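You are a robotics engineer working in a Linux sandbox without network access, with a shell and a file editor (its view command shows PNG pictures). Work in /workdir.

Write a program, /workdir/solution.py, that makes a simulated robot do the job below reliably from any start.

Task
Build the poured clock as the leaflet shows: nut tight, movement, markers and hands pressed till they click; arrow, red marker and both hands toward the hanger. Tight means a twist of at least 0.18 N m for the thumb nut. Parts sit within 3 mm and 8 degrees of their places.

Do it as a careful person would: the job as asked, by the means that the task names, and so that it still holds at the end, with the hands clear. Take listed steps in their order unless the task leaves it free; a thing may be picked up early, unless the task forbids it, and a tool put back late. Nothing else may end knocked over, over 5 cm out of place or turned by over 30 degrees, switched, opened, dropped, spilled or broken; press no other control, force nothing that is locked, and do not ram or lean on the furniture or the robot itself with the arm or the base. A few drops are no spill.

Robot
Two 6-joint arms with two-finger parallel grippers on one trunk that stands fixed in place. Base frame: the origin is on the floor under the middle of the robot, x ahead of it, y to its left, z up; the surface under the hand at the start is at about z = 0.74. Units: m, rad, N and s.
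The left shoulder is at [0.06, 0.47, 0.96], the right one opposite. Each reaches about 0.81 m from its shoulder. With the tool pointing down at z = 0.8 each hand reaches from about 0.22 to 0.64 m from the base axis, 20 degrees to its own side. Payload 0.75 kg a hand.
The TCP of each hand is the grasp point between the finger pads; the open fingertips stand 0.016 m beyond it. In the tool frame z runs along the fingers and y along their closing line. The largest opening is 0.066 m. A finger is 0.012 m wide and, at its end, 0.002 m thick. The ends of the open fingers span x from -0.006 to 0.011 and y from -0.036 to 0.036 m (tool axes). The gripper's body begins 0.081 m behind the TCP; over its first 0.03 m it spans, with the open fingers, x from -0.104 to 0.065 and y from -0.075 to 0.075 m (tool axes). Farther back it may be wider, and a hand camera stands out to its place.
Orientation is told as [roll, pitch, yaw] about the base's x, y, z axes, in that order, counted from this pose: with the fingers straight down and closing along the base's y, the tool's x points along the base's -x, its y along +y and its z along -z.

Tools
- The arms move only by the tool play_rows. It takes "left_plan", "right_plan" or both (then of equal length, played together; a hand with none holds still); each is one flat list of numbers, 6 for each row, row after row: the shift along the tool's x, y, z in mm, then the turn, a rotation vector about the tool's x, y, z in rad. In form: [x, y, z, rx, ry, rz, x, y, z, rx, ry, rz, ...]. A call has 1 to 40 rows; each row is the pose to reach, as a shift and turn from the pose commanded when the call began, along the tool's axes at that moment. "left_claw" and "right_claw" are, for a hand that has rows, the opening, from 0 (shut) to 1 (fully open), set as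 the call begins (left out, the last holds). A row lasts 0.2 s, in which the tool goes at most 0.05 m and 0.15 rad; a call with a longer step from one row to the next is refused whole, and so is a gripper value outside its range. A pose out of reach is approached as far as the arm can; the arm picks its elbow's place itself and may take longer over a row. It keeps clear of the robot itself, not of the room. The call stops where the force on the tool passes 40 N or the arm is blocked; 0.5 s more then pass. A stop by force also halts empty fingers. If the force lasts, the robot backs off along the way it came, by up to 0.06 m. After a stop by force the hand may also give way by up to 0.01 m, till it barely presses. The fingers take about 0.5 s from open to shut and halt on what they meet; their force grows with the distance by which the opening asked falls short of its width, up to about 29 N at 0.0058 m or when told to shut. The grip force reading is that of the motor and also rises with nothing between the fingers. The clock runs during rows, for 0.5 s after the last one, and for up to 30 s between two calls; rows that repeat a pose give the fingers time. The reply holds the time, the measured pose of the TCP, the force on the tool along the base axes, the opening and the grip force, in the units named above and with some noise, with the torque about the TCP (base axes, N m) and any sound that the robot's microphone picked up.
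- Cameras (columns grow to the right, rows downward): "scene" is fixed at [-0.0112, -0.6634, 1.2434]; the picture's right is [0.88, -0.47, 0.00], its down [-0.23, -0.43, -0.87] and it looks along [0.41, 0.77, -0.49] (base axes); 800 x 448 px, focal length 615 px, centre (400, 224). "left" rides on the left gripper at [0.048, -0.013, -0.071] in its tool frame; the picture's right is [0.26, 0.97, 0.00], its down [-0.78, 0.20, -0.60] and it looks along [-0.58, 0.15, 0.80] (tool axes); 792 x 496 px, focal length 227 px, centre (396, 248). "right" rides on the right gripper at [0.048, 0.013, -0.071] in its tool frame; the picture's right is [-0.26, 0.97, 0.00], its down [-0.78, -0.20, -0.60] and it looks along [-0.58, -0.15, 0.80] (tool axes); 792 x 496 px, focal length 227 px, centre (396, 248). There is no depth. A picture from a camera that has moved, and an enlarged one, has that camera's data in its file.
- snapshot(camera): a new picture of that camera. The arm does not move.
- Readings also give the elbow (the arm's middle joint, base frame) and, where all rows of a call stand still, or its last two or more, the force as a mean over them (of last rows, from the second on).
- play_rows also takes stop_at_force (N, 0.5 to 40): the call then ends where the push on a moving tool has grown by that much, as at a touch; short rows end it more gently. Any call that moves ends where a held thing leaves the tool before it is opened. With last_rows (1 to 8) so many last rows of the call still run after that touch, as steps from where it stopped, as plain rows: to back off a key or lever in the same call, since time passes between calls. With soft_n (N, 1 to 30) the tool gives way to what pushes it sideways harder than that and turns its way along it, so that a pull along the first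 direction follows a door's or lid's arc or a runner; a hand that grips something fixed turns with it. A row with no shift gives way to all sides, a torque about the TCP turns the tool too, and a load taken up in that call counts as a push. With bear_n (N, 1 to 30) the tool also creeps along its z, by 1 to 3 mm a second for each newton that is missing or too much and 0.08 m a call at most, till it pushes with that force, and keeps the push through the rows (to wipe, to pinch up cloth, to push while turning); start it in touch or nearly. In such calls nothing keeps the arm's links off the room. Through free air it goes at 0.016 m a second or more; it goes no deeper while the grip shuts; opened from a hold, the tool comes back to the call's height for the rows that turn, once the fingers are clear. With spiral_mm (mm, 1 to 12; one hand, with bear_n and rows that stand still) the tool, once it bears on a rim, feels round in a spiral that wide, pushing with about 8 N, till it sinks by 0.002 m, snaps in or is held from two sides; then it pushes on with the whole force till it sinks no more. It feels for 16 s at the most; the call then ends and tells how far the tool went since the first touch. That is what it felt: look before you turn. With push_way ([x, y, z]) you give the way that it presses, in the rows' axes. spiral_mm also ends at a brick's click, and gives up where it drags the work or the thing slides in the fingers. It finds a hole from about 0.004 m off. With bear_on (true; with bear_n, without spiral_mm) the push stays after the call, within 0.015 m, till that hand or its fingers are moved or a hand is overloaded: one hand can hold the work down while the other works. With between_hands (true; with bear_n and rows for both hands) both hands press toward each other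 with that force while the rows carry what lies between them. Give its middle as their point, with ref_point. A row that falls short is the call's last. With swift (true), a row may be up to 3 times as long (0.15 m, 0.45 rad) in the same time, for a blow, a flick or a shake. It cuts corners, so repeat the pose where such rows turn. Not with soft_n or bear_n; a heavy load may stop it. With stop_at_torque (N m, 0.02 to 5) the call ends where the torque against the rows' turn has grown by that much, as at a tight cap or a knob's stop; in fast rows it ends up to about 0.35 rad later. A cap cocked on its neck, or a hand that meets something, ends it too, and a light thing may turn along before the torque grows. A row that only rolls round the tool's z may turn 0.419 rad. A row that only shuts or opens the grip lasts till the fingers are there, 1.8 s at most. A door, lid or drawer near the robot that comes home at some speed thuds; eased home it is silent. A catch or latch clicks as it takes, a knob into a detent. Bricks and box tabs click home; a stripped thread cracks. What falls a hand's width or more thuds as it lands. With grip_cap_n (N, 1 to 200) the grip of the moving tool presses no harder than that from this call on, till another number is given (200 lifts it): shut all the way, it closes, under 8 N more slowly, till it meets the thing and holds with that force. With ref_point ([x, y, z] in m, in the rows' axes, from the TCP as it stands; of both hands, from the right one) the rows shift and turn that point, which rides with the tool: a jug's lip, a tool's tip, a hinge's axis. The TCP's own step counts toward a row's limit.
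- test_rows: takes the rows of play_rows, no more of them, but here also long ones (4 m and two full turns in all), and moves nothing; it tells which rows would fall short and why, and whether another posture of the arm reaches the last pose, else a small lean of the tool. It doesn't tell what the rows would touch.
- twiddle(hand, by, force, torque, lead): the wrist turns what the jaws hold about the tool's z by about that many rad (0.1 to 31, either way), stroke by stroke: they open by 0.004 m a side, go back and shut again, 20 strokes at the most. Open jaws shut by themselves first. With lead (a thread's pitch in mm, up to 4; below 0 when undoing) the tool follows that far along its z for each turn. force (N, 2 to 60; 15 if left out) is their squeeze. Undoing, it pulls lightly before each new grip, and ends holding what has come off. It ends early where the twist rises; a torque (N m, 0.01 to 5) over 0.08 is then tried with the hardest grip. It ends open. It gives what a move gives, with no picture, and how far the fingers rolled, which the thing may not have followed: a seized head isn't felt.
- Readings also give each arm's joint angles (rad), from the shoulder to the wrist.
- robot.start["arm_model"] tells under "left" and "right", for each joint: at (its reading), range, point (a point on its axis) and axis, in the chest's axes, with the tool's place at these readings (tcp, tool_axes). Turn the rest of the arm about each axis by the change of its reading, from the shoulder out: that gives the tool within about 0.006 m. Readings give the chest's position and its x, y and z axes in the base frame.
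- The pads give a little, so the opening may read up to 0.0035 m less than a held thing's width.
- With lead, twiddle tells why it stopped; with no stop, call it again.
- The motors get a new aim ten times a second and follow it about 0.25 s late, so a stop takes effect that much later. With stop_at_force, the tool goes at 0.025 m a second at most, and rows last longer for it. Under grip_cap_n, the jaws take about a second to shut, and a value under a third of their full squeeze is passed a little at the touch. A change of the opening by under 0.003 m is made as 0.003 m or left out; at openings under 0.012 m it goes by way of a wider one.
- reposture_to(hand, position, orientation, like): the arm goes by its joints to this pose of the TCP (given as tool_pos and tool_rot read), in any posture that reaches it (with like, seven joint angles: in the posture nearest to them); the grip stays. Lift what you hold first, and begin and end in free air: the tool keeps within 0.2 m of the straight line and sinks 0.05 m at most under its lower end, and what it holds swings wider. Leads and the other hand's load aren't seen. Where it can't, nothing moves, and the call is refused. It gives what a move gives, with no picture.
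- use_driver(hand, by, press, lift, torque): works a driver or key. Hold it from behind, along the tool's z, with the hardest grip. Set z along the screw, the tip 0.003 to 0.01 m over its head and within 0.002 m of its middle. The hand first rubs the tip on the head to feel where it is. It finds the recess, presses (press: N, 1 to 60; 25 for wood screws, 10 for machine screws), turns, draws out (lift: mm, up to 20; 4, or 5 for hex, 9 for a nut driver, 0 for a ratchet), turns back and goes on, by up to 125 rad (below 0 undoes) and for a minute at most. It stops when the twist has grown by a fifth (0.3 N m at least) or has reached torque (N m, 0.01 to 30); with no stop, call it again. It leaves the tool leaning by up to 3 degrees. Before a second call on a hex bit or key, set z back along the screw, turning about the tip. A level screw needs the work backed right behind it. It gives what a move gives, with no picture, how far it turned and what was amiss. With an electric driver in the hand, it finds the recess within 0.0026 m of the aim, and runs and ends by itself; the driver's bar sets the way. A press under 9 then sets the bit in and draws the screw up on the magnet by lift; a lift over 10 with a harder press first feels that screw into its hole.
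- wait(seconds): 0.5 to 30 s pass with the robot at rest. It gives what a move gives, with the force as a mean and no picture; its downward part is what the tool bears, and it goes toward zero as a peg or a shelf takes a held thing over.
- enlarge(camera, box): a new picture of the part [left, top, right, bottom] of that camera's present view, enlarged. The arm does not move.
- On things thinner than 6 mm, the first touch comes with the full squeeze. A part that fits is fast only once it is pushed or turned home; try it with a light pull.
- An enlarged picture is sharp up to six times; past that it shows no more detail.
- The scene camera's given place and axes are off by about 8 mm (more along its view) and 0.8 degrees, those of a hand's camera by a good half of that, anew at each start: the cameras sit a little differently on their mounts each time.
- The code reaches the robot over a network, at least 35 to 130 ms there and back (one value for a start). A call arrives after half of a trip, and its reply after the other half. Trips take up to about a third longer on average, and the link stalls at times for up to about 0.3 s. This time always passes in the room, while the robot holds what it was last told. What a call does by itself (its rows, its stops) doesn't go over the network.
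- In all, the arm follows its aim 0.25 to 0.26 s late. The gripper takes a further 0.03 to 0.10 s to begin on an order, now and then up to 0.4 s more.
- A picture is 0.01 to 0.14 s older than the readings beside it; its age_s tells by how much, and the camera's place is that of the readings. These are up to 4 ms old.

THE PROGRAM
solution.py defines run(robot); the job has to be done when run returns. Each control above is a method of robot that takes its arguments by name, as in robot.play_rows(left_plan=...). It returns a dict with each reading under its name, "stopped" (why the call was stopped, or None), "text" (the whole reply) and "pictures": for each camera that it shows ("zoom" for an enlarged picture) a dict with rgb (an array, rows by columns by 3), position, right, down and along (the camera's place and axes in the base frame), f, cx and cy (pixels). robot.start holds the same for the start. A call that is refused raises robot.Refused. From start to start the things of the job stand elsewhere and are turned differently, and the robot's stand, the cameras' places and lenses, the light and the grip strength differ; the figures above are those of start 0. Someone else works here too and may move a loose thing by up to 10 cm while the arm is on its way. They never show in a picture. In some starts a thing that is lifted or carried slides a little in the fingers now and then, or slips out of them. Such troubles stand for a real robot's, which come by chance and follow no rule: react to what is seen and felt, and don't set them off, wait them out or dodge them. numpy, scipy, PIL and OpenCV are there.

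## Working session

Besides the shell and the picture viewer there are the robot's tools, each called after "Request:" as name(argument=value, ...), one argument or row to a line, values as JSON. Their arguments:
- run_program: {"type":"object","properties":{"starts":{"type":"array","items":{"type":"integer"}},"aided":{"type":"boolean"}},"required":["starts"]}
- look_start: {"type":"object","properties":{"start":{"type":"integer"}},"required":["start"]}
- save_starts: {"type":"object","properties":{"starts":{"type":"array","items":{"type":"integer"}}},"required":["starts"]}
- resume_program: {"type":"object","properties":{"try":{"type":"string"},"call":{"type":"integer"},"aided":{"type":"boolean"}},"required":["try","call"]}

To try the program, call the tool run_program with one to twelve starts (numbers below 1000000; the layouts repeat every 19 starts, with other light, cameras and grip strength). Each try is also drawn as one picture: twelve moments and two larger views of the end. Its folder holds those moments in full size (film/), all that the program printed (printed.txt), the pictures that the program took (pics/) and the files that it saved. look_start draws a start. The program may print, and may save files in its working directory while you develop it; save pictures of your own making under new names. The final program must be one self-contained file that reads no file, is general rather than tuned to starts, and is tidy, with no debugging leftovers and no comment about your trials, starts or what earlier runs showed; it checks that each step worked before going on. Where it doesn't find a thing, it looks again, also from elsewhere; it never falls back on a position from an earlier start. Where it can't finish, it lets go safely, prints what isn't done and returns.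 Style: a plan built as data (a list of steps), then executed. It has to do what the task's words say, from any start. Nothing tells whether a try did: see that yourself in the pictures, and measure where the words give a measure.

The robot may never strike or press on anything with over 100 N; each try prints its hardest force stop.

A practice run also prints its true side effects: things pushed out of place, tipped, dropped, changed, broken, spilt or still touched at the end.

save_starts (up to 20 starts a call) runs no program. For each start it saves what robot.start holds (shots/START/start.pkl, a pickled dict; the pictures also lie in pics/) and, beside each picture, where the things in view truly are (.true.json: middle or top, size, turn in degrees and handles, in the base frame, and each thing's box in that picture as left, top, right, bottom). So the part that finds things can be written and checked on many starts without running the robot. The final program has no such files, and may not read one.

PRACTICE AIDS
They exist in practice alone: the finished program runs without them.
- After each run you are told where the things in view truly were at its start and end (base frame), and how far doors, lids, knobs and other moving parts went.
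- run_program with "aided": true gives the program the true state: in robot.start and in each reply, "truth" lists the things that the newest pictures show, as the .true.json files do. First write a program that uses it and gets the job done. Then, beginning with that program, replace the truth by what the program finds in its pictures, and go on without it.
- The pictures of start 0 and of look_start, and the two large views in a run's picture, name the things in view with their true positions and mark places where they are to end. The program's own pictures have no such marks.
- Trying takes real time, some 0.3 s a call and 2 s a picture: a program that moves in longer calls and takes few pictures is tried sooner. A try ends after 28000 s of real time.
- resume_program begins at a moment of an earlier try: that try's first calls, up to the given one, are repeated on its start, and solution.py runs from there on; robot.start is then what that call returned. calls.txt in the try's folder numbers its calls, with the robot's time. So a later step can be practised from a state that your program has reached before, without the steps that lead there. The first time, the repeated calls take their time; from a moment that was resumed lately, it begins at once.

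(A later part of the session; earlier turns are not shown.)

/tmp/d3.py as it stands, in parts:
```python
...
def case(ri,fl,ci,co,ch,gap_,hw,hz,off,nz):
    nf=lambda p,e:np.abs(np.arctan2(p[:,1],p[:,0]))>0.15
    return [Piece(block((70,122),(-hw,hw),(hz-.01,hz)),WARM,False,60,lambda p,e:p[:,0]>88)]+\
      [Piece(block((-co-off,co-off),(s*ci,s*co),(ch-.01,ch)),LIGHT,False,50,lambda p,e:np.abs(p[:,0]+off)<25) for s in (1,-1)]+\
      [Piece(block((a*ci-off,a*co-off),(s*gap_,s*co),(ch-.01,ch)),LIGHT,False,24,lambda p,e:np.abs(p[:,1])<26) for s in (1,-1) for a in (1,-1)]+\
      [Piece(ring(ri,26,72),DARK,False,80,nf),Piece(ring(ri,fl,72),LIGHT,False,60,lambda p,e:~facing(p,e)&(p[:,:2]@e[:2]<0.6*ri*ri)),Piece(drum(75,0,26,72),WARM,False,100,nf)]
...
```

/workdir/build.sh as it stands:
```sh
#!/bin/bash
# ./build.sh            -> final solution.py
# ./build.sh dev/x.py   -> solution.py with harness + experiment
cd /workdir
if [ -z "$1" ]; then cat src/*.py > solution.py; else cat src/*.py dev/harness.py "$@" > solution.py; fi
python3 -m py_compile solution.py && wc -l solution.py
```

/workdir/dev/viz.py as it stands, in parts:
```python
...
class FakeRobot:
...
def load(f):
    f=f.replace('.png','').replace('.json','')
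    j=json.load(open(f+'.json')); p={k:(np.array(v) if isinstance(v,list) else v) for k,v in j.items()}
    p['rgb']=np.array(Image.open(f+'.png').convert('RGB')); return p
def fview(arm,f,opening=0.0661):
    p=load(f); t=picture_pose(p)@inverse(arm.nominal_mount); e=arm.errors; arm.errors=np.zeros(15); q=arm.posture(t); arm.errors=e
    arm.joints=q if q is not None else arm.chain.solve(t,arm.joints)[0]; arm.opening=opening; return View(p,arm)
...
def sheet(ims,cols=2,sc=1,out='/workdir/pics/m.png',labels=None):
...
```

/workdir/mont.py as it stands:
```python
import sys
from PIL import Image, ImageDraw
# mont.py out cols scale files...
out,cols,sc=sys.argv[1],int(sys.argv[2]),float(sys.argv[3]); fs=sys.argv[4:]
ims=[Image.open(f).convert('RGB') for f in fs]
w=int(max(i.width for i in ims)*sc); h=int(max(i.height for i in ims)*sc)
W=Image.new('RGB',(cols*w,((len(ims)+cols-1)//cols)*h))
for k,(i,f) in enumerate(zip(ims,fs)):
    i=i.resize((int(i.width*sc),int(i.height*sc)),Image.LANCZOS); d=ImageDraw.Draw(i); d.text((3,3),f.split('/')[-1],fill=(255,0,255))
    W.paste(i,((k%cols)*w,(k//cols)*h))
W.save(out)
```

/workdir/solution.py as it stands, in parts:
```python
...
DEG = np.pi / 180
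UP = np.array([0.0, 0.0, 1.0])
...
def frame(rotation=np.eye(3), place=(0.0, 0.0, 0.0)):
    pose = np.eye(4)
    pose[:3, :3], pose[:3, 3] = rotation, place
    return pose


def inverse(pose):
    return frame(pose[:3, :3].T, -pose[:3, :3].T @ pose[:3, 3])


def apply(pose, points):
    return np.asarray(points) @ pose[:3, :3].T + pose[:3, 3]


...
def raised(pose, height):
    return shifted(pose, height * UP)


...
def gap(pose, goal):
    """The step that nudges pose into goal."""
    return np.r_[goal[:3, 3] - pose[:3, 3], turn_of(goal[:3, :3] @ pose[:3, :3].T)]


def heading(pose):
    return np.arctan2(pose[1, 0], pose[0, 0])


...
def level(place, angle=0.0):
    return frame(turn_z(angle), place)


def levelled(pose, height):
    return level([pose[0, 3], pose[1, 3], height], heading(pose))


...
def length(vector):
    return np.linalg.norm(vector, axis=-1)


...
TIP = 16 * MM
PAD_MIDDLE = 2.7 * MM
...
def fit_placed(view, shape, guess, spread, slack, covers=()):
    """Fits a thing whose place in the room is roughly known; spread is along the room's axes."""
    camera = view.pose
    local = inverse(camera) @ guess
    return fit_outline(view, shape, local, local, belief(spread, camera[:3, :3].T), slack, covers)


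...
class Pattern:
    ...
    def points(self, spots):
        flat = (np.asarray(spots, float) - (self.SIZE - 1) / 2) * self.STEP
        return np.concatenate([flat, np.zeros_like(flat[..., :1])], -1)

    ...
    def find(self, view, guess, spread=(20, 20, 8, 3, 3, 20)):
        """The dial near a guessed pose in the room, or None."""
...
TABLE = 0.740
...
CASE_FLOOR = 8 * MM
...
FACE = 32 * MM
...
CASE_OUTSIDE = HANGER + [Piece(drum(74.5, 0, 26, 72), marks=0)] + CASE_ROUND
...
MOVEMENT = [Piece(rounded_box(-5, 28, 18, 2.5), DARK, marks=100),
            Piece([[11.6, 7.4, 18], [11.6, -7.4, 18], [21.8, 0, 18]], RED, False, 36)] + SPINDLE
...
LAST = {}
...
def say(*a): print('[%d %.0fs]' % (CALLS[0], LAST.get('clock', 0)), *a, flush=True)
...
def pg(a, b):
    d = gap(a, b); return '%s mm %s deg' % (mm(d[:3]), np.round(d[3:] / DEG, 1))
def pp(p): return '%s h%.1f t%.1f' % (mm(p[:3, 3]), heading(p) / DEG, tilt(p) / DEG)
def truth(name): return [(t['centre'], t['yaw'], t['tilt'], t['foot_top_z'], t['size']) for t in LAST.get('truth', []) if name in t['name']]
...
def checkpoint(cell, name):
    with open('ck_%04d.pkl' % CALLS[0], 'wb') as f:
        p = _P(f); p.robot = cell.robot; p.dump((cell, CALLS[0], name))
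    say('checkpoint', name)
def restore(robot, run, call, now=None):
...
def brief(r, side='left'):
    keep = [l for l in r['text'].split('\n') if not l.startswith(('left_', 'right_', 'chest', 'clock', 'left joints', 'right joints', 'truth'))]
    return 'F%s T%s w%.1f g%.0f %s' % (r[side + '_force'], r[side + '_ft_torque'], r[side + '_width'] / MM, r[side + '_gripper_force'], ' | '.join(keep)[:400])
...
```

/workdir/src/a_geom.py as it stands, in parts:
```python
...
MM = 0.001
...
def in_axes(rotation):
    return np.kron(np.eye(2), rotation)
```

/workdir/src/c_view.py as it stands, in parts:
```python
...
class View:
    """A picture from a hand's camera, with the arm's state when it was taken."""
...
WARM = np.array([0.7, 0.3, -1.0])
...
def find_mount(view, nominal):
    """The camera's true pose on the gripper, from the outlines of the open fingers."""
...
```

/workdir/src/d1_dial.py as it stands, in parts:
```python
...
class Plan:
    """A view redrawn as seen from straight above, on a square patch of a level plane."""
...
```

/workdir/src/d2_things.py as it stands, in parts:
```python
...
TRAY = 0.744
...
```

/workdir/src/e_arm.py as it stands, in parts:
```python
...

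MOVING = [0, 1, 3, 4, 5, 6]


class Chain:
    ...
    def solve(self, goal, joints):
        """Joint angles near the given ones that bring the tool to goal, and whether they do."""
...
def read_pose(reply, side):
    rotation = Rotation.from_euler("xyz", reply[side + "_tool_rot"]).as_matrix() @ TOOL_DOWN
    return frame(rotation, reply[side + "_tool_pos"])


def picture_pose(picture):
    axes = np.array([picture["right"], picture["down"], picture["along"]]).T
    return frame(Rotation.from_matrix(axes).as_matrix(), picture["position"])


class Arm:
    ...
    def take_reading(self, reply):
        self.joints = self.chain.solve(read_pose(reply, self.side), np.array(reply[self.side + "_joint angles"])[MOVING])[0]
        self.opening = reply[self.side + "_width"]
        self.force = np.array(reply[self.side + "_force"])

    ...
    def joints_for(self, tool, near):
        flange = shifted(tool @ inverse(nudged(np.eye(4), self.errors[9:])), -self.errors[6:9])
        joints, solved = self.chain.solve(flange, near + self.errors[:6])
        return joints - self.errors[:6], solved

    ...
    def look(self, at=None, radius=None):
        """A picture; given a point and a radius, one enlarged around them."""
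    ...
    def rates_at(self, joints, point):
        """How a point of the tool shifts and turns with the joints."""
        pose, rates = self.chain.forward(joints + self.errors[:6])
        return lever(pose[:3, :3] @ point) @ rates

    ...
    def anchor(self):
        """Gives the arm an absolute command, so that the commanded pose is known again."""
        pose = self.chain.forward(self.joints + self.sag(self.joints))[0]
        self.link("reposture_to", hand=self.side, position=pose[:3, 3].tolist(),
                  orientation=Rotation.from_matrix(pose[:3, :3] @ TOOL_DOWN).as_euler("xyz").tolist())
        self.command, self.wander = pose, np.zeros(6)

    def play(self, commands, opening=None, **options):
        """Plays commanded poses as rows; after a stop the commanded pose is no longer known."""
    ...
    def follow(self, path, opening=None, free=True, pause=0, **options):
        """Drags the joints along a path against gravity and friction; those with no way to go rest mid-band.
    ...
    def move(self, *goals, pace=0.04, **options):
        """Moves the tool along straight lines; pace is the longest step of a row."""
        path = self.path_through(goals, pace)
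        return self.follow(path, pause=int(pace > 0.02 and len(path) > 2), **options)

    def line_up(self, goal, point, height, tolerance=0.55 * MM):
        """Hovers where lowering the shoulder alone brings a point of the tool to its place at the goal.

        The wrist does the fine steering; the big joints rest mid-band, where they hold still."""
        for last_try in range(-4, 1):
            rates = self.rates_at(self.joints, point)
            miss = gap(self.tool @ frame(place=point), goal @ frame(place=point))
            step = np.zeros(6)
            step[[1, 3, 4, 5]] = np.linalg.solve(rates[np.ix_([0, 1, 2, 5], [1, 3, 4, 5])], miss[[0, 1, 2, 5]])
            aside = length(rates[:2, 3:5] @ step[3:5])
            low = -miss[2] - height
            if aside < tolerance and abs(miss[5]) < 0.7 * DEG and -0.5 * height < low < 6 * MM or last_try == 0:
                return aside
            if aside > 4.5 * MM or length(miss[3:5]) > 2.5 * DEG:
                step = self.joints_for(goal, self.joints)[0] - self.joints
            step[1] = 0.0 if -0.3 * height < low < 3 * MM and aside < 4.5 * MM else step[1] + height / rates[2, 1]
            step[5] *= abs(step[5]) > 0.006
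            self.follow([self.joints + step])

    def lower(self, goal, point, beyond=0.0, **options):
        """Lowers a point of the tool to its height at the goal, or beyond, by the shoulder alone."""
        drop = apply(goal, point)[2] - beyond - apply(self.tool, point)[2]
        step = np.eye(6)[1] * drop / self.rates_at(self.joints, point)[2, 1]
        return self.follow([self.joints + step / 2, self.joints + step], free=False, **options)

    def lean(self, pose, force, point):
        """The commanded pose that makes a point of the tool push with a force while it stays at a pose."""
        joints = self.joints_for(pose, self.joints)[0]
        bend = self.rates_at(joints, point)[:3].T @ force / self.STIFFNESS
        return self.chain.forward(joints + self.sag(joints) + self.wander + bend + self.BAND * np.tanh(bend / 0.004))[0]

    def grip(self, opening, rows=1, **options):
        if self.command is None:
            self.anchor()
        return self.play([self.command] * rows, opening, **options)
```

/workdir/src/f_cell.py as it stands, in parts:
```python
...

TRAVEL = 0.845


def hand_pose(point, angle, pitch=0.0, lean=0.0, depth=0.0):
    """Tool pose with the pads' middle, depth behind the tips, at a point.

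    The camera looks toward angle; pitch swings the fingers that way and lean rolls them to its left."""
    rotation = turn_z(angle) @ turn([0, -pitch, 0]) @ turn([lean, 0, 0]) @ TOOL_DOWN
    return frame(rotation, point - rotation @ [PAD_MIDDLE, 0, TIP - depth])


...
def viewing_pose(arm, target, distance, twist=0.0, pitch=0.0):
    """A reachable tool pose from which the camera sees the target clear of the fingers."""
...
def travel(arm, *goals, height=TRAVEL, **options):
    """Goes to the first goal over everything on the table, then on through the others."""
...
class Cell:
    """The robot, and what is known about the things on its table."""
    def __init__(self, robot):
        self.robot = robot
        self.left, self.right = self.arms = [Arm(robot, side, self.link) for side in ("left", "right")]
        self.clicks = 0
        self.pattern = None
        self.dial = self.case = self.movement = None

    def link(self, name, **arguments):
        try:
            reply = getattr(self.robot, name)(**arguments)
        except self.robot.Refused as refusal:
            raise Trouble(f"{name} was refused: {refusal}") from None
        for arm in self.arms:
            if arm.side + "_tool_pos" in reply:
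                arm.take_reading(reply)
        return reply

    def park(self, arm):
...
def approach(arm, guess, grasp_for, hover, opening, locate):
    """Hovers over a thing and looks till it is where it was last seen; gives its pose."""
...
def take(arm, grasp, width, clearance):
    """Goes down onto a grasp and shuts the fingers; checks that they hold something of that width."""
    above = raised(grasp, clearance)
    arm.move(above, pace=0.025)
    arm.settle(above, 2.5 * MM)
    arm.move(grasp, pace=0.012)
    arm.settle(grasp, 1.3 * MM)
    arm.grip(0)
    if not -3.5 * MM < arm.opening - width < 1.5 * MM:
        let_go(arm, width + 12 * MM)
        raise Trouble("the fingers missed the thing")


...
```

View /workdir/pics/m.png

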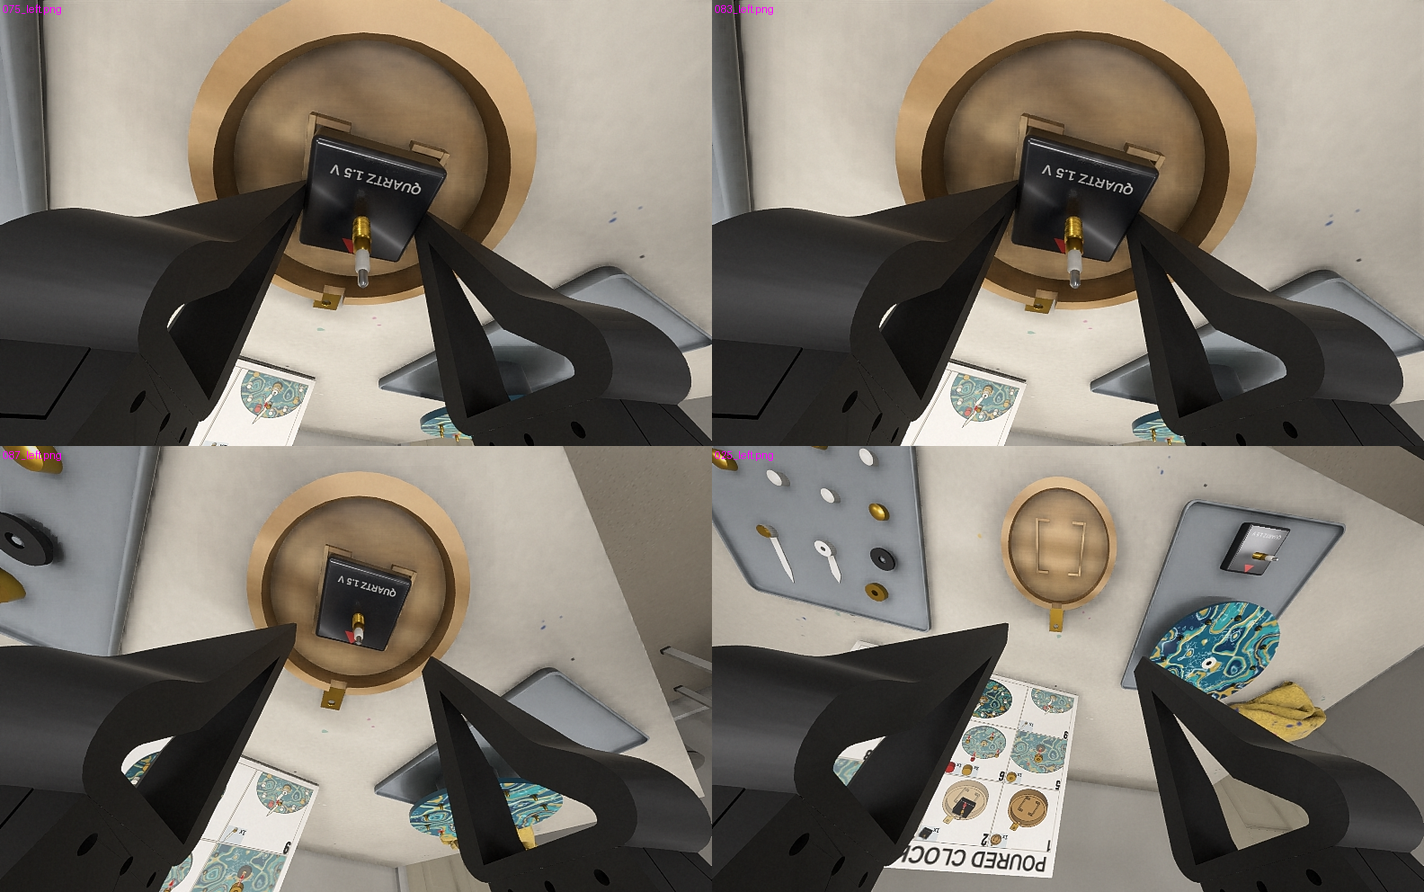

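```bash
cd /workdir && cat > t1.py <<'E'
exec(open('dev/viz.py').read())
for n in range(19):
    T={}
    for cam in ('scene','left','right'):
        j=json.load(open(f'shots/{n}/pics/000_{cam}.true.json'))
        for t in (j if isinstance(j,list) else j.get('things',j.get('truth'))):
            T[(t['name'],tuple(t.get('centre',t.get('middle'))))]=t
    g=lambda s:[(np.array(k[1]),t['yaw']) for k,t in T.items() if s in k[0]]
    M=np.array([p for p,_ in g('marker')]); small=np.array([p for p,_ in g('marker')+g('washer')+g('nut')])
    c=g('case')[0]; d=g('dial')[0]
    near=M[M[:,0]<0.46]; edge=(near[:,1].max() if len(near) else M[:,1].max())+0.035
    y=max(edge+.105,-.02); dist=np.hypot(.27,.47+y)
    print(n,'case',c[0][:2],c[1]+90,'dial',d[0][:2],d[1]+90,'mov',g('movement')[0][0][:2] if g('movement') else None,'tray yaw',g('marker')[0][1],'x %.2f-%.2f y %.2f-%.2f'%(M[:,0].min(),M[:,0].max(),M[:,1].min(),M[:,1].max()),'nut',g('nut')[0][0][:2] if g('nut') else None,'y %.3f pitch centre %.0f far %.0f'%(y,np.degrees(np.arcsin(np.clip((dist-.585)/.2,0,1))),np.degrees(np.arcsin(np.clip((dist+.078-.585)/.2,0,1)))), [k[0] for k in T if not any(s in k[0] for s in ('marker','washer','nut','case','dial','movement'))])
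r=FakeRobot(0); cell=Cell(r); arm=cell.left
arm.mount,q=find_mount(View(r.start['pictures']['left'],arm),arm.nominal_mount); arm.errors[:6]=[0.0003,-0.0024,-0.0072,0.0465,0.0483,-0.102]
v=fview(arm,'runs/013_start0/pics/025_left'); spot=np.array([.37,.1,TRAY]); plan=Plan(v,spot,.33,3*MM)
w=plan.colours@WARM; im=np.uint8(np.clip(np.exp(plan.colours)-12,0,255)*plan.valid[...,None]); w2=np.uint8(np.clip(128+400*w,0,255)*plan.valid)
sheet([im,np.dstack([w2]*3)],2,3)
E
python3 t1.py
```

```text
0 case [0.391 0.11 ] 12.0 dial [0.447 0.381] 9.0 mov [0.291 0.356] tray yaw 89.0 x 0.28-0.39 y -0.28--0.12 nut [ 0.496 -0.149] y 0.020 pitch centre 0 far 15 []
1 case [0.443 0.038] 123.0 dial [0.488 0.299] 1.0 mov [0.33  0.295] tray yaw 89.0 x 0.34-0.44 y -0.34--0.18 nut [ 0.727 -0.268] y -0.020 pitch centre 0 far 5 []
2 case [0.499 0.133] -68.0 dial [0.479 0.463] -3.0 mov [0.321 0.473] tray yaw 90.0 x 0.35-0.45 y -0.24--0.08 nut [ 0.59  -0.119] y 0.059 pitch centre 3 far 26 []
3 case [0.371 0.112] 225.0 dial [0.472 0.413] -4.0 mov [0.314 0.423] tray yaw 92.0 x 0.28-0.39 y -0.25--0.10 nut [ 0.615 -0.159] y 0.045 pitch centre 0 far 22 []
4 case [0.438 0.118] -76.0 dial [0.455 0.415] -8.0 mov [0.298 0.437] tray yaw 93.0 x 0.28-0.39 y -0.23--0.07 nut [ 0.577 -0.1  ] y 0.072 pitch centre 6 far 30 []
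5 case [0.384 0.145] 36.0 dial [0.44  0.417] -4.0 mov [0.283 0.427] tray yaw 90.0 x 0.29-0.39 y -0.24--0.09 nut [ 0.636 -0.156] y 0.053 pitch centre 1 far 24 []
6 case [0.435 0.031] 143.0 dial [0.481 0.302] 4.0 mov [0.323 0.292] tray yaw 92.0 x 0.33-0.44 y -0.37--0.21 nut [ 0.726 -0.256] y -0.020 pitch centre 0 far 5 []
7 case [0.4   0.126] 36.0 dial [0.457 0.434] 14.0 mov [0.303 0.397] tray yaw 90.0 x 0.29-0.39 y -0.24--0.09 nut [ 0.572 -0.064] y 0.053 pitch centre 1 far 24 []
8 case [0.464 0.209] 57.0 dial [0.442 0.489] -9.0 mov [0.285 0.514] tray yaw 87.0 x 0.28-0.39 y -0.14-0.02 nut [ 0.625 -0.067] y 0.156 pitch centre 29 far 61 []
9 case [0.413 0.138] -23.0 dial [0.464 0.422] 7.0 mov [0.307 0.403] tray yaw 90.0 x 0.29-0.39 y -0.24--0.09 nut [ 0.671 -0.161] y 0.053 pitch centre 1 far 24 []
10 case [0.494 0.026] 106.0 dial [0.513 0.312] 5.0 mov [0.356 0.299] tray yaw 90.0 x 0.34-0.44 y -0.34--0.19 nut [ 0.72  -0.243] y -0.020 pitch centre 0 far 5 []
11 case [0.466 0.062] 172.0 dial [0.46  0.442] 9.0 mov [0.304 0.417] tray yaw 85.0 x 0.28-0.40 y -0.27--0.11 nut [ 0.6  -0.14] y 0.031 pitch centre 0 far 18 []
12 case [0.343 0.195] 161.0 dial [0.447 0.474] -10.0 mov [0.291 0.5  ] tray yaw 96.0 x 0.28-0.40 y -0.20--0.03 nut [ 0.531 -0.196] y 0.110 pitch centre 16 far 42 []
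13 case [ 0.377 -0.021] -17.0 dial [0.467 0.319] 6.0 mov [0.309 0.304] tray yaw 92.0 x 0.28-0.39 y -0.35--0.20 nut [ 0.567 -0.21 ] y -0.020 pitch centre 0 far 5 []
14 case [0.437 0.128] 76.0 dial [0.507 0.392] -11.0 mov [0.352 0.421] tray yaw 88.0 x 0.34-0.44 y -0.22--0.06 nut [ 0.583 -0.077] y 0.082 pitch centre 8 far 33 []
15 case [0.398 0.116] 115.0 dial [0.459 0.39 ] 4.0 mov [0.301 0.379] tray yaw 91.0 x 0.29-0.40 y -0.24--0.08 nut [ 0.505 -0.111] y 0.059 pitch centre 3 far 26 []
16 case [0.393 0.017] 7.0 dial [0.466 0.374] -5.0 mov [0.309 0.389] tray yaw 90.0 x 0.29-0.39 y -0.29--0.14 nut [ 0.575 -0.115] y 0.003 pitch centre 0 far 11 []
17 case [0.451 0.099] -18.0 dial [0.473 0.342] 1.0 mov [0.315 0.339] tray yaw 88.0 x 0.33-0.44 y -0.28--0.12 nut [ 0.644 -0.147] y 0.020 pitch centre 0 far 15 []
18 case [0.418 0.173] 149.0 dial [0.513 0.481] 10.0 mov [0.357 0.455] tray yaw 90.0 x 0.33-0.43 y -0.24--0.08 nut [ 0.547 -0.071] y 0.056 pitch centre 2 far 25 []
```

View /workdir/pics/m.png

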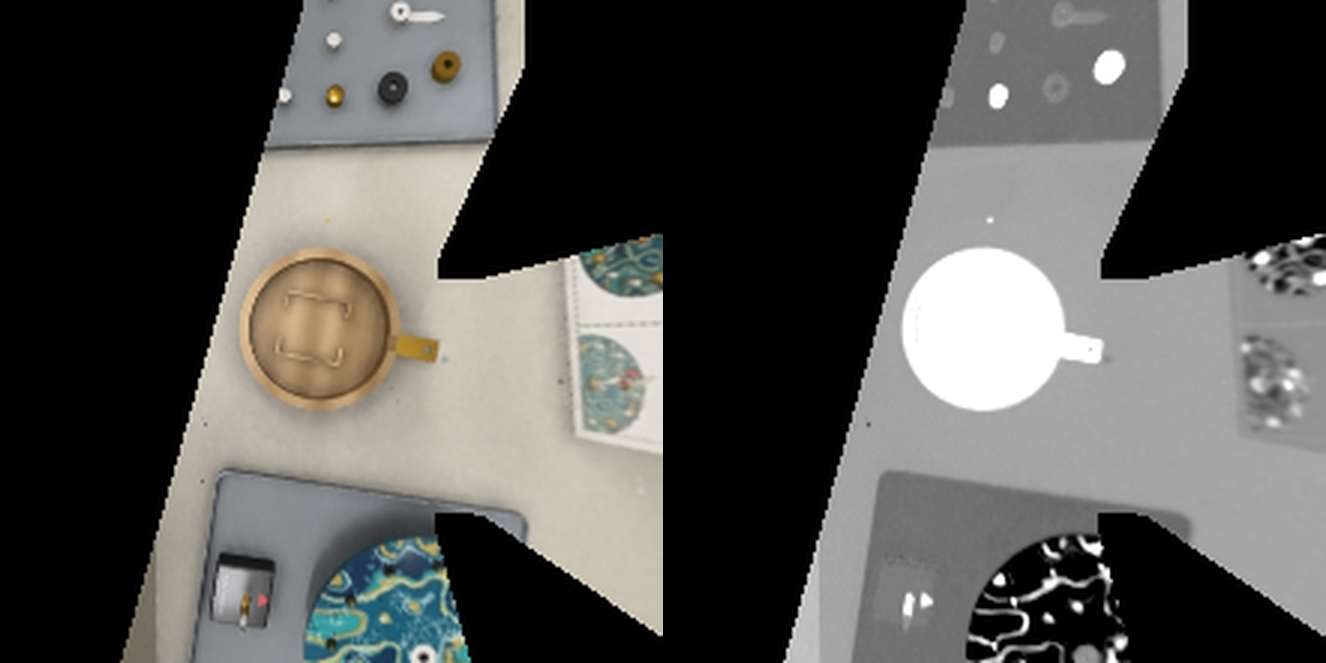

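```bash
cd /workdir && python3 - <<'E'
s=open('src/e_arm.py').read()
a=s.index('    def line_up('); b=s.index('    def lower(')
s=s[:a]+'''    def miss(self, goal, point):
        return gap(self.tool @ frame(place=point), goal @ frame(place=point))

    def correction(self, goal, point):
        """The joint step that brings a point of the tool to its place at the goal.

        Where they can, the shoulder and the wrist do it alone: the other joints then rest mid-band and hold still."""
        rates, miss, step = self.rates_at(self.joints, point), self.miss(goal, point), np.zeros(6)
        step[FINE] = np.linalg.solve(rates[np.ix_([0, 1, 2, 5], FINE)], miss[[0, 1, 2, 5]])
        step[5] *= abs(step[5]) > 0.004
        if length((miss - rates @ step)[3:]) > 2 * DEG:
            return self.joints_for(goal, self.joints)[0] - self.joints
        return step

    def settle(self, goal, point, aside, height):
        """Corrects the pose till a point of the tool is that near to its place at the goal."""
        for _ in range(5):
            miss = self.miss(goal, point)
            if length(miss[:2]) < aside and abs(miss[2]) < height and length(miss[3:]) < 2.5 * DEG:
                return
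            self.follow([self.joints + self.correction(goal, point)])

    def line_up(self, goal, point, height, aside=0.6 * MM):
        """Hovers about that high, where lowering the shoulder alone brings a point of the tool to its place at the goal."""
        for _ in range(5):
            miss, arc = self.miss(goal, point), self.rates_at(self.joints, point)[:3, 1]
            clear = 0.6 * height < -miss[2] < height + 5 * MM
            if clear and length(miss[:3] - arc * miss[2] / arc[2]) < aside and abs(miss[5]) < 0.7 * DEG and length(miss[3:]) < 2.5 * DEG:
                return
            step = self.correction(goal, point)
            step[1] += height / arc[2]
            step[1] *= not (clear and abs(step[1]) < 0.007)
            self.follow([self.joints + step])

'''+s[b:]
s=s.replace('''MOVING = [0, 1, 3, 4, 5, 6]
''','''MOVING = [0, 1, 3, 4, 5, 6]
FINE = [1, 3, 4, 5]
''')
s=s.replace('''    def grip(self''','''    def press(self, point, force, depth=0.0):
        """Presses a point of the tool straight down, with that force once it has sunk by depth, and eases off."""
        if self.command is None:
            self.anchor()
        pose = raised(self.tool, -depth)
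        return self.play([self.lean(pose, -share * force * UP, point) for share in (0.25, 0.5, 0.75, 1, 1, 0.4, 0)])

    def grip(self''')
open('src/e_arm.py','w').write(s)

s=open('src/f_cell.py').read()
s=s.replace('''    above = raised(grasp, clearance)
    arm.move(above, pace=0.025)
    arm.settle(above, 2.5 * MM)
    arm.move(grasp, pace=0.012)
    arm.settle(grasp, 1.3 * MM)
''','''    above = raised(grasp, clearance)
    arm.move(above, pace=0.025)
    arm.settle(above, PADS, 2.5 * MM, 4 * MM)
    arm.move(raised(grasp, 1 * MM), pace=0.012)
    arm.settle(grasp, PADS, 1.5 * MM, 1.3 * MM)
''').replace('''TRAVEL = 0.845
''','''TRAVEL = 0.845
PADS = np.array([PAD_MIDDLE, 0, TIP])
''').replace('''        self.clicks = 0
''','''        self.clicks = 0
''').replace('''                arm.take_reading(reply)
        return reply''','''                arm.take_reading(reply)
        self.clicks += any(sound in str(reply.get("heard")) for sound in ("click", "snap"))
        return reply''')
open('src/f_cell.py','w').write(s)
E
cat > t1.py <<'E'
exec(open('dev/viz.py').read())
r=FakeRobot(0); cell=Cell(r); arm=cell.left
arm.mount,q=find_mount(View(r.start['pictures']['left'],arm),arm.nominal_mount); arm.errors[:6]=[0.0003,-0.0024,-0.0072,0.0465,0.0483,-0.102]
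v=fview(arm,'runs/013_start0/pics/025_left'); y=.1; case=np.array([.361,.098,TABLE])
spot = np.array([0.37, y, TRAY]); plan = Plan(v, spot, 0.33, 3 * MM)
warmth = plan.colours @ WARM
round_case = plan.valid & (np.abs(length(plan.points - case) - 0.1) < 0.012)
band = plan.valid & (np.abs(plan.points[..., 0] - spot[0]) < 0.08)
print(np.median(warmth[round_case])); c=(band & (warmth < np.median(warmth[round_case]) - 0.14)).sum(1); print([(round(a,3),b) for a,b in zip(plan.points[:,0,1],c) if -0.12<a<.27 and b])
E
python3 t1.py; grep -n "place_case\|goal = level" runs/013_start0/solution.py
cat > dev/x7.py <<'E'
def experiment(robot):
    cell = restore(robot, '015_start0', 73); arm = cell.left
    travel(arm, viewing_pose(arm, cell.case[:3, 3], 0.22)); v = arm.look(cell.case[:3, 3], 0.12)
    m = fit_placed(v, MOVEMENT, raised(cell.case, CASE_FLOOR), [5, 5, 3, 1, 1, 2], 4 * MM)
    c = fit_placed(v, CASE_OUTSIDE, cell.case, [5, 5, 3, 1, 1, 2], 4 * MM); say(pp(m.pose), m.quality, pp(c.pose), c.quality, truth('case'))
    cell.case = levelled(c.pose, TABLE)
    def grasp(d): return hand_pose(apply(d, [0, 87.7 * MM, -1.6 * MM]), heading(d), lean=-18 * DEG)
    def locate(guess):
        s = cell.pattern.find(arm.look(), guess); say('dial', pp(s.pose), s.count); return level(s.pose[:3, 3], heading(s.pose))
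    d = approach(arm, cell.dial, grasp, 0.05, 0.04, locate)
    take(arm, grasp(d), 26 * MM, 0.015); say(brief(LAST['reply']), pg(grasp(d), arm.tool), truth('dial'))
    held = inverse(arm.tool) @ d
    def see():
        s = cell.pattern.find(arm.look(), arm.tool @ held, (5, 5, 5, 5, 5, 5)); say('held', pg(arm.tool @ held, s.pose), s.count, pp(s.pose), truth('dial')); return s.in_hand
    held = see()
    r = arm.move(raised(arm.tool, 0.035), pace=0.015); say(brief(r)); held = see()
    seat = raised(cell.case, FACE)
    arm.move(raised(seat, 0.058) @ inverse(held), pace=0.03); held = see()
    cell.held = held; checkpoint(cell, 'over')
    point = held[:3, 3]
    goal = raised(seat, 0.035) @ inverse(held); arm.move(raised(goal, 0.008), pace=0.012); arm.line_up(goal, point, 5 * MM); say(pg(seat, arm.tool @ held))
    r = arm.lower(goal, point, 4 * MM); say(pg(seat, arm.tool @ held), brief(r)); held = see()
    for h in (24, 17, 10, 4, -2):
        r = arm.move(raised(seat, h * MM) @ inverse(held), pace=0.004, free=False); say(h, pg(seat, arm.tool @ held), brief(r), truth('case')); held = see()
    arm.grip(0.04); arm.move(raised(arm.tool, 0.05)); s = cell.pattern.find(arm.look(), seat); say(pp(s.pose), truth('dial'), truth('case'))
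    checkpoint(cell, 'on')
E
./build.sh dev/x7.py
```

```text
0.09388518333435014
[(np.float64(-0.101), np.int64(1)), (np.float64(-0.095), np.int64(1)), (np.float64(-0.092), np.int64(1)), (np.float64(0.259), np.int64(1)), (np.float64(0.262), np.int64(7)), (np.float64(0.265), np.int64(15)), (np.float64(0.268), np.int64(16))]
1179:def place_case(cell):
1185:    goal = level([0.33, min(max(right_edge + 0.105, -0.02), middle[1]), TABLE], 25 * DEG)
1275:    place_case(cell); say(pp(cell.case))
1350 solution.py
```

Request:
resume_program(
  try="015_start0",
  call=73,
  aided=true,
)

```text
start 0: the program ran to its end; ended at 108 s after 29 calls; force stops 0; side effects: none; picture: runs/016_start0/film.png
truly, at the start (base frame, m): clock case middle [0.391, 0.11, 0.753], turned -78.0 degrees; poured dial middle [0.447, 0.381, 0.792], turned -81.0 degrees; rubber washer middle [0.442, -0.126, 0.754], turned 89.0 degrees; clock movement middle [0.291, 0.356, 0.771], turned -81.0 degrees; thumb nut middle [0.496, -0.149, 0.748], turned -31.0 degrees; twelve marker middle [0.285, -0.224, 0.75], turned 89.0 degrees; hour marker middle [0.334, -0.277, 0.75], turned 89.0 degrees; hour marker middle [0.287, -0.12, 0.75], turned 89.0 degrees; quarter marker middle [0.336, -0.173, 0.75], turned 89.0 degrees; hour marker middle [0.385, -0.226, 0.75], turned 89.0 degrees; hour marker middle [0.284, -0.276, 0.75], turned 89.0 degrees; quarter marker middle [0.387, -0.122, 0.75], turned 89.0 degrees; hour marker middle [0.286, -0.172, 0.75], turned 89.0 degrees; hour marker middle [0.335, -0.225, 0.75], turned 89.0 degrees; quarter marker middle [0.384, -0.278, 0.75], turned 89.0 degrees; hour marker middle [0.337, -0.121, 0.75], turned 89.0 degrees
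truly, at the end (base frame, m): clock case middle [0.364, 0.075, 0.753], turned -65.0 degrees; poured dial middle [0.342, 0.064, 0.77], turned -65.0 degrees; rubber washer middle [0.442, -0.126, 0.754], turned 89.0 degrees; clock movement middle [0.338, 0.063, 0.775], turned -65.0 degrees; thumb nut middle [0.496, -0.149, 0.748], turned -31.0 degrees; twelve marker middle [0.285, -0.224, 0.75], turned 89.0 degrees; hour marker middle [0.334, -0.277, 0.75], turned 89.0 degrees; hour marker middle [0.287, -0.12, 0.75], turned 89.0 degrees; quarter marker middle [0.336, -0.173, 0.75], turned 89.0 degrees; hour marker middle [0.385, -0.226, 0.75], turned 89.0 degrees; hour marker middle [0.284, -0.276, 0.75], turned 89.0 degrees; quarter marker middle [0.387, -0.122, 0.75], turned 89.0 degrees; hour marker middle [0.286, -0.172, 0.75], turned 89.0 degrees; hour marker middle [0.335, -0.225, 0.75], turned 89.0 degrees; quarter marker middle [0.384, -0.278, 0.75], turned 89.0 degrees; hour marker middle [0.337, -0.121, 0.75], turned 89.0 degrees
1 [438.6 373.3 832.1] h8.2 t1.8 [([0.445, 0.381, 0.828], -81.0, 2, [0.816, 0.84], [0.2, 0.2, 0.017])]
[85 96s] held [ 0.4 -0.7  0.4] mm [-0.1  0.2 -0.1] deg 272 [329.2  60.5 826.4] h24.0 t0.6 [([0.34, 0.067, 0.824], -65.0, 1, [0.814, 0.834], [0.2, 0.2, 0.017])]
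[85 96s] checkpoint over
[87 98s] [ 0.5 -0.6 38.2] mm [-0.4  0.3  0.1] deg
[88 99s] [-0.4  0.  32.2] mm [-0.1  0.8  0.3] deg F[-1.1, 1.2, 2.6] T[0.19, 0.12, 0.07] w24.6 g29 
[89 99s] held [ 0.7 -0.6  0.5] mm [ 0.  -0.1 -0. ] deg 273 [330.   58.  804.7] h24.7 t0.8 [([0.341, 0.064, 0.803], -65.0, 1, [0.792, 0.813], [0.2, 0.2, 0.017])]
[90 100s] 24 [-0.5  1.1 23.2] mm [0.1 0.4 0.2] deg F[1.8, -0.3, 2.5] T[0.2, 0.11, 0.0] w24.6 g29  [([0.364, 0.075, 0.753], -65.0, 0, [0.74, 0.766], [0.15, 0.197, 0.026])]
[91 100s] held [ 0.6 -0.7  0.2] mm [ 0.  -0.1  0.1] deg 266 [329.8  59.  795.5] h24.6 t0.3 [([0.341, 0.065, 0.793], -65.0, 0, [0.784, 0.803], [0.2, 0.2, 0.017])]
[92 102s] 17 [ 0.   0.9 16.3] mm [ 0.3 -0.  -0.1] deg F[2.5, 0.6, 2.6] T[0.19, 0.08, -0.04] w24.4 g29  [([0.364, 0.075, 0.753], -65.0, 0, [0.74, 0.766], [0.15, 0.197, 0.026])]
[93 102s] held [ 0.7 -0.6  0.5] mm [-0.1 -0.2  0.1] deg 264 [330.5  58.9 788.9] h24.4 t0.3 [([0.342, 0.065, 0.787], -65.0, 0, [0.778, 0.796], [0.2, 0.2, 0.017])]
[94 103s] 10 [0.4 1.1 9. ] mm [0.2 0.  0.2] deg F[-1.9, 2.1, 1.4] T[0.2, 0.1, 0.01] w24.4 g29  [([0.364, 0.075, 0.753], -65.0, 0, [0.74, 0.766], [0.15, 0.197, 0.026])]
[95 103s] held [ 1.1 -0.3  1.1] mm [-0.  -0.8  0.3] deg 255 [331.2  59.5 782.1] h24.8 t0.8 [([0.342, 0.066, 0.78], -65.0, 1, [0.77, 0.79], [0.2, 0.2, 0.017])]
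[96 104s] 4 [0.5 0.2 2.8] mm [0.  0.2 0.1] deg F[-5.1, 4.6, 0.8] T[0.07, 0.01, 0.03] w24.4 g29  [([0.364, 0.075, 0.753], -65.0, 0, [0.74, 0.766], [0.15, 0.197, 0.026])]
[97 104s] held [ 0.6 -0.7  0.5] mm [ 0.1 -0.2  0.2] deg 246 [330.9  58.1 775.3] h24.6 t0.1 [([0.342, 0.064, 0.773], -65.0, 0, [0.764, 0.782], [0.2, 0.2, 0.017])]
[98 105s] -2 [-0.1  0.3 -0.8] mm [-0.2  0.2  0.2] deg F[-2.2, 1.4, 8.4] T[-0.06, 0.13, 0.17] w24.4 g29  [([0.364, 0.075, 0.753], -65.0, 0, [0.74, 0.766], [0.15, 0.197, 0.026])]
[99 105s] held [ 1.1 -0.4  0.6] mm [ 0.1 -0.4  0.3] deg 242 [330.8  58.5 771.8] h24.8 t0.2 [([0.342, 0.064, 0.77], -65.0, 0, [0.761, 0.779], [0.2, 0.2, 0.017])]
[102 108s] [330.3  58.4 772.1] h24.7 t0.2 [([0.342, 0.064, 0.77], -65.0, 0, [0.761, 0.778], [0.2, 0.2, 0.017])] [([0.364, 0.075, 0.753], -65.0, 0, [0.74, 0.766], [0.15, 0.197, 0.026])]
[102 108s] checkpoint on
[102 108s] end; real 64 s
```

```bash
cd /workdir; head -8 runs/016_start0/printed.txt | cut -c1-300; ls runs/016_start0/pics | grep png | tr '\n' ' '; python3 mont.py pics/m.png 2 0.9 $(ls runs/016_start0/pics/*left.png | sed -n '2p;5p;9p;$p')
```

```text
[75 85s] [329.8  57.9 745.7] h24.1 t0.4 0.8256410256410256 [329.7  58.6 739.5] h24.3 t0.3 1.0 [([0.364, 0.075, 0.753], -65.0, 0, [0.74, 0.766], [0.15, 0.197, 0.026])]
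[77 88s] dial [440.9 374.1 796.4] h8.5 t0.2 372
[80 91s] F[-1.9, -0.1, 1.4] T[0.22, -0.12, -0.03] w24.6 g29  [-1.9  0.  -1.4] mm [ 0.1  0.6 -0. ] deg [([0.445, 0.381, 0.794], -81.0, 2, [0.782, 0.806], [0.2, 0.2, 0.017])]
[81 91s] held [-1.8 -0.5  1.3] mm [-1.7 -0.2  0. ] deg 265 [439.1 373.6 797.7] h8.6 t1.7 [([0.445, 0.381, 0.794], -81.0, 2, [0.782, 0.806], [0.2, 0.2, 0.017])]
[82 93s] F[-1.3, 0.2, -6.6] T[0.1, -0.08, -0.03] w24.6 g29 
[83 93s] held [ 0.  -0.4  0.4] mm [ 0.  -0.1  0.1] deg 261 [438.6 373.3 832.1] h8.2 t1.8 [([0.445, 0.381, 0.828], -81.0, 2, [0.816, 0.84], [0.2, 0.2, 0.017])]
[85 96s] held [ 0.4 -0.7  0.4] mm [-0.1  0.2 -0.1] deg 272 [329.2  60.5 826.4] h24.0 t0.6 [([0.34, 0.067, 0.824], -65.0, 1, [0.814, 0.834], [0.2, 0.2, 0.017])]
[85 96s] checkpoint over
089_left.png 091_zoom.png 094_left.png 098_left.png 100_left.png 103_left.png 107_left.png 109_left.png 112_left.png 114_left.png 116_left.png 118_left.png 122_left.png 
```

View /workdir/pics/m.png

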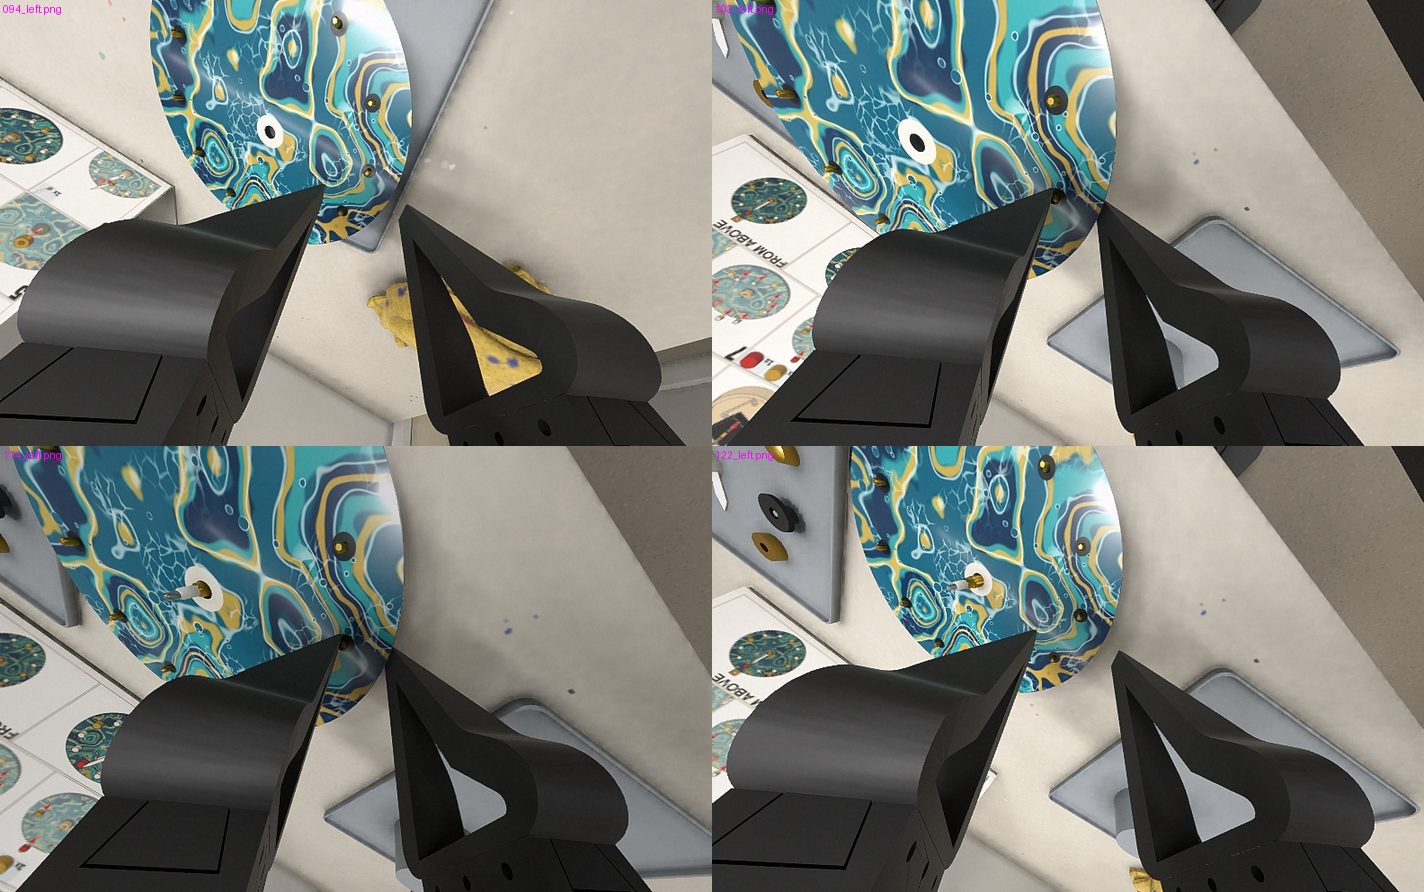

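```bash
cd /workdir && cat > t1.py <<'E'
exec(open('dev/viz.py').read())
r=FakeRobot(0); cell=Cell(r); arm=cell.left
print(gap(arm.nominal_mount,np.eye(4)))
for run in ('013_start0','015_start0','016_start0'):
    L=pickle.load(open(f'runs/{run}/log.pkl','rb')); fs=sorted(f for f in glob.glob(f'runs/{run}/pics/*.json') if '000_' not in f and 'true' not in f); k=0; last=None
    for n,name,a,rep in L:
        if 'left_tool_pos' in rep: last=rep
        if name in('snapshot','enlarge'):
            p=json.load(open(fs[k])); k+=1
            if last is None: continue
            T=read_pose(last,'left'); d=in_axes(T[:3,:3].T)@gap(T,picture_pose(p)@inverse(arm.nominal_mount))
            print(run[:3],n,np.round(d[:3]*1e3,2),np.round(d[3:]*1e3,1),'w',last['left_width'],p.get('age_s'))
E
python3 t1.py
```

```text
[-0.0471  0.0121  0.0722  0.5433  0.4165 -1.2659]
013 5 [-0.16  0.19 -0.18] [ 1.4 -0.8  0. ] w 0.0661 0.047
013 7 [-0.24 -0.22 -0.24] [-0.1 -0.9 -1.2] w 0.0661 0.037
013 9 [0.35 0.26 0.26] [-1.2 -1.2 -0.9] w 0.0661 0.046
013 11 [-0.27 -1.42 -0.24] [ 0.5 -2.8  0.2] w 0.0661 0.022
013 13 [1.9  0.12 0.07] [ 1.7 -2.1 -1.3] w 0.0661 0.042
013 15 [-0.09  0.13  0.36] [-0.3  1.5 -2.4] w 0.0661 0.029
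013 17 [ 0.35  0.48 -0.58] [ 1.7 -0.8 -1. ] w 0.0661 0.03
013 19 [0.87 0.43 0.01] [ 1.3 -0.1  0. ] w 0.0661 0.032
013 21 [-0.09 -0.35 -0.36] [ 0.5 -0.3 -0.2] w 0.0661 0.045
013 23 [ 0.69  0.69 -0.15] [ 1.   0.  -0.4] w 0.0351 0.031
013 31 [ 0.64  0.59 -0.1 ] [ 0.  -0.2 -1.7] w 0.0348 0.043
013 33 [0.22 0.17 0.  ] [ 0.1 -0.7 -1.4] w 0.0348 0.032
013 35 [ 0.38  0.41 -0.24] [ 0.8 -0.8 -0.8] w 0.0348 0.037
013 37 [ 0.62  0.51 -0.12] [ 1.2 -1.2 -0.9] w 0.0348 0.045
013 39 [ 0.5   0.46 -0.22] [ 1.6 -0.5  0.4] w 0.0348 0.034
013 41 [ 1.04  0.52 -0.18] [ 1.6 -1.  -0.9] w 0.0348 0.051
013 43 [-0.06  0.04 -0.35] [ 0.6  0.2 -0.6] w 0.0348 0.048
013 45 [-0.11 -0.3  -0.26] [-0.2 -0.5  0.2] w 0.0658 0.032
013 53 [-0.23 -0.49 -0.46] [-0.4 -2.5 -0.2] w 0.0551 0.023
013 61 [-0.08 -0.61 -0.03] [ 0.1 -1.6 -1. ] w 0.0551 0.034
015 62 [-0.43 -0.62  0.12] [-0.6 -2.6 -1.7] w 0.0551 0.041
015 69 [-0.25 -0.6  -0.17] [-0.4 -2.7 -2.1] w 0.0551 0.036
015 73 [-0.31 -0.19 -0.17] [-1.9 -1.1 -1.2] w 0.0658 0.041
016 75 [ 23.04 -20.89  53.89] [    0.7    -3.7 -1401. ] w 0.0658 0.041
016 77 [ 162.59 -390.98   72.45] [-241.8  100.7 1135.2] w 0.04 0.046
016 81 [ -0.68 -13.76 -49.61] [ -1.5 -14.9  -5.9] w 0.0246 0.048
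016 83 [ 0.68  8.64 32.49] [-0.  -0.8 -3.1] w 0.0246 0.022
016 85 [-269.5   220.5   -63.86] [-33.4  82.7 252.8] w 0.0246 0.046
016 89 [ -2.1   -5.6  -21.98] [-4.6 -8.1 13.2] w 0.0246 0.038
016 91 [-0.06 -4.63 -8.38] [-1.7  4.5 -5.6] w 0.0246 0.042
016 93 [ 0.29 -2.5  -6.5 ] [ 0.1  3.7 -7.5] w 0.0244 0.032
016 95 [-0.23 -3.31 -7.04] [ 2.4 -3.1  3.1] w 0.0244 0.034
016 97 [ 0.09 -2.09 -6.76] [  7.4 -15.   -2.2] w 0.0244 0.035
016 99 [-0.43 -2.69 -3.81] [-1.6 -6.6  0.5] w 0.0244 0.026
016 102 [ 0.68 15.29 46.02] [ -3.1   1.7 -13.1] w 0.0403 0.041
```

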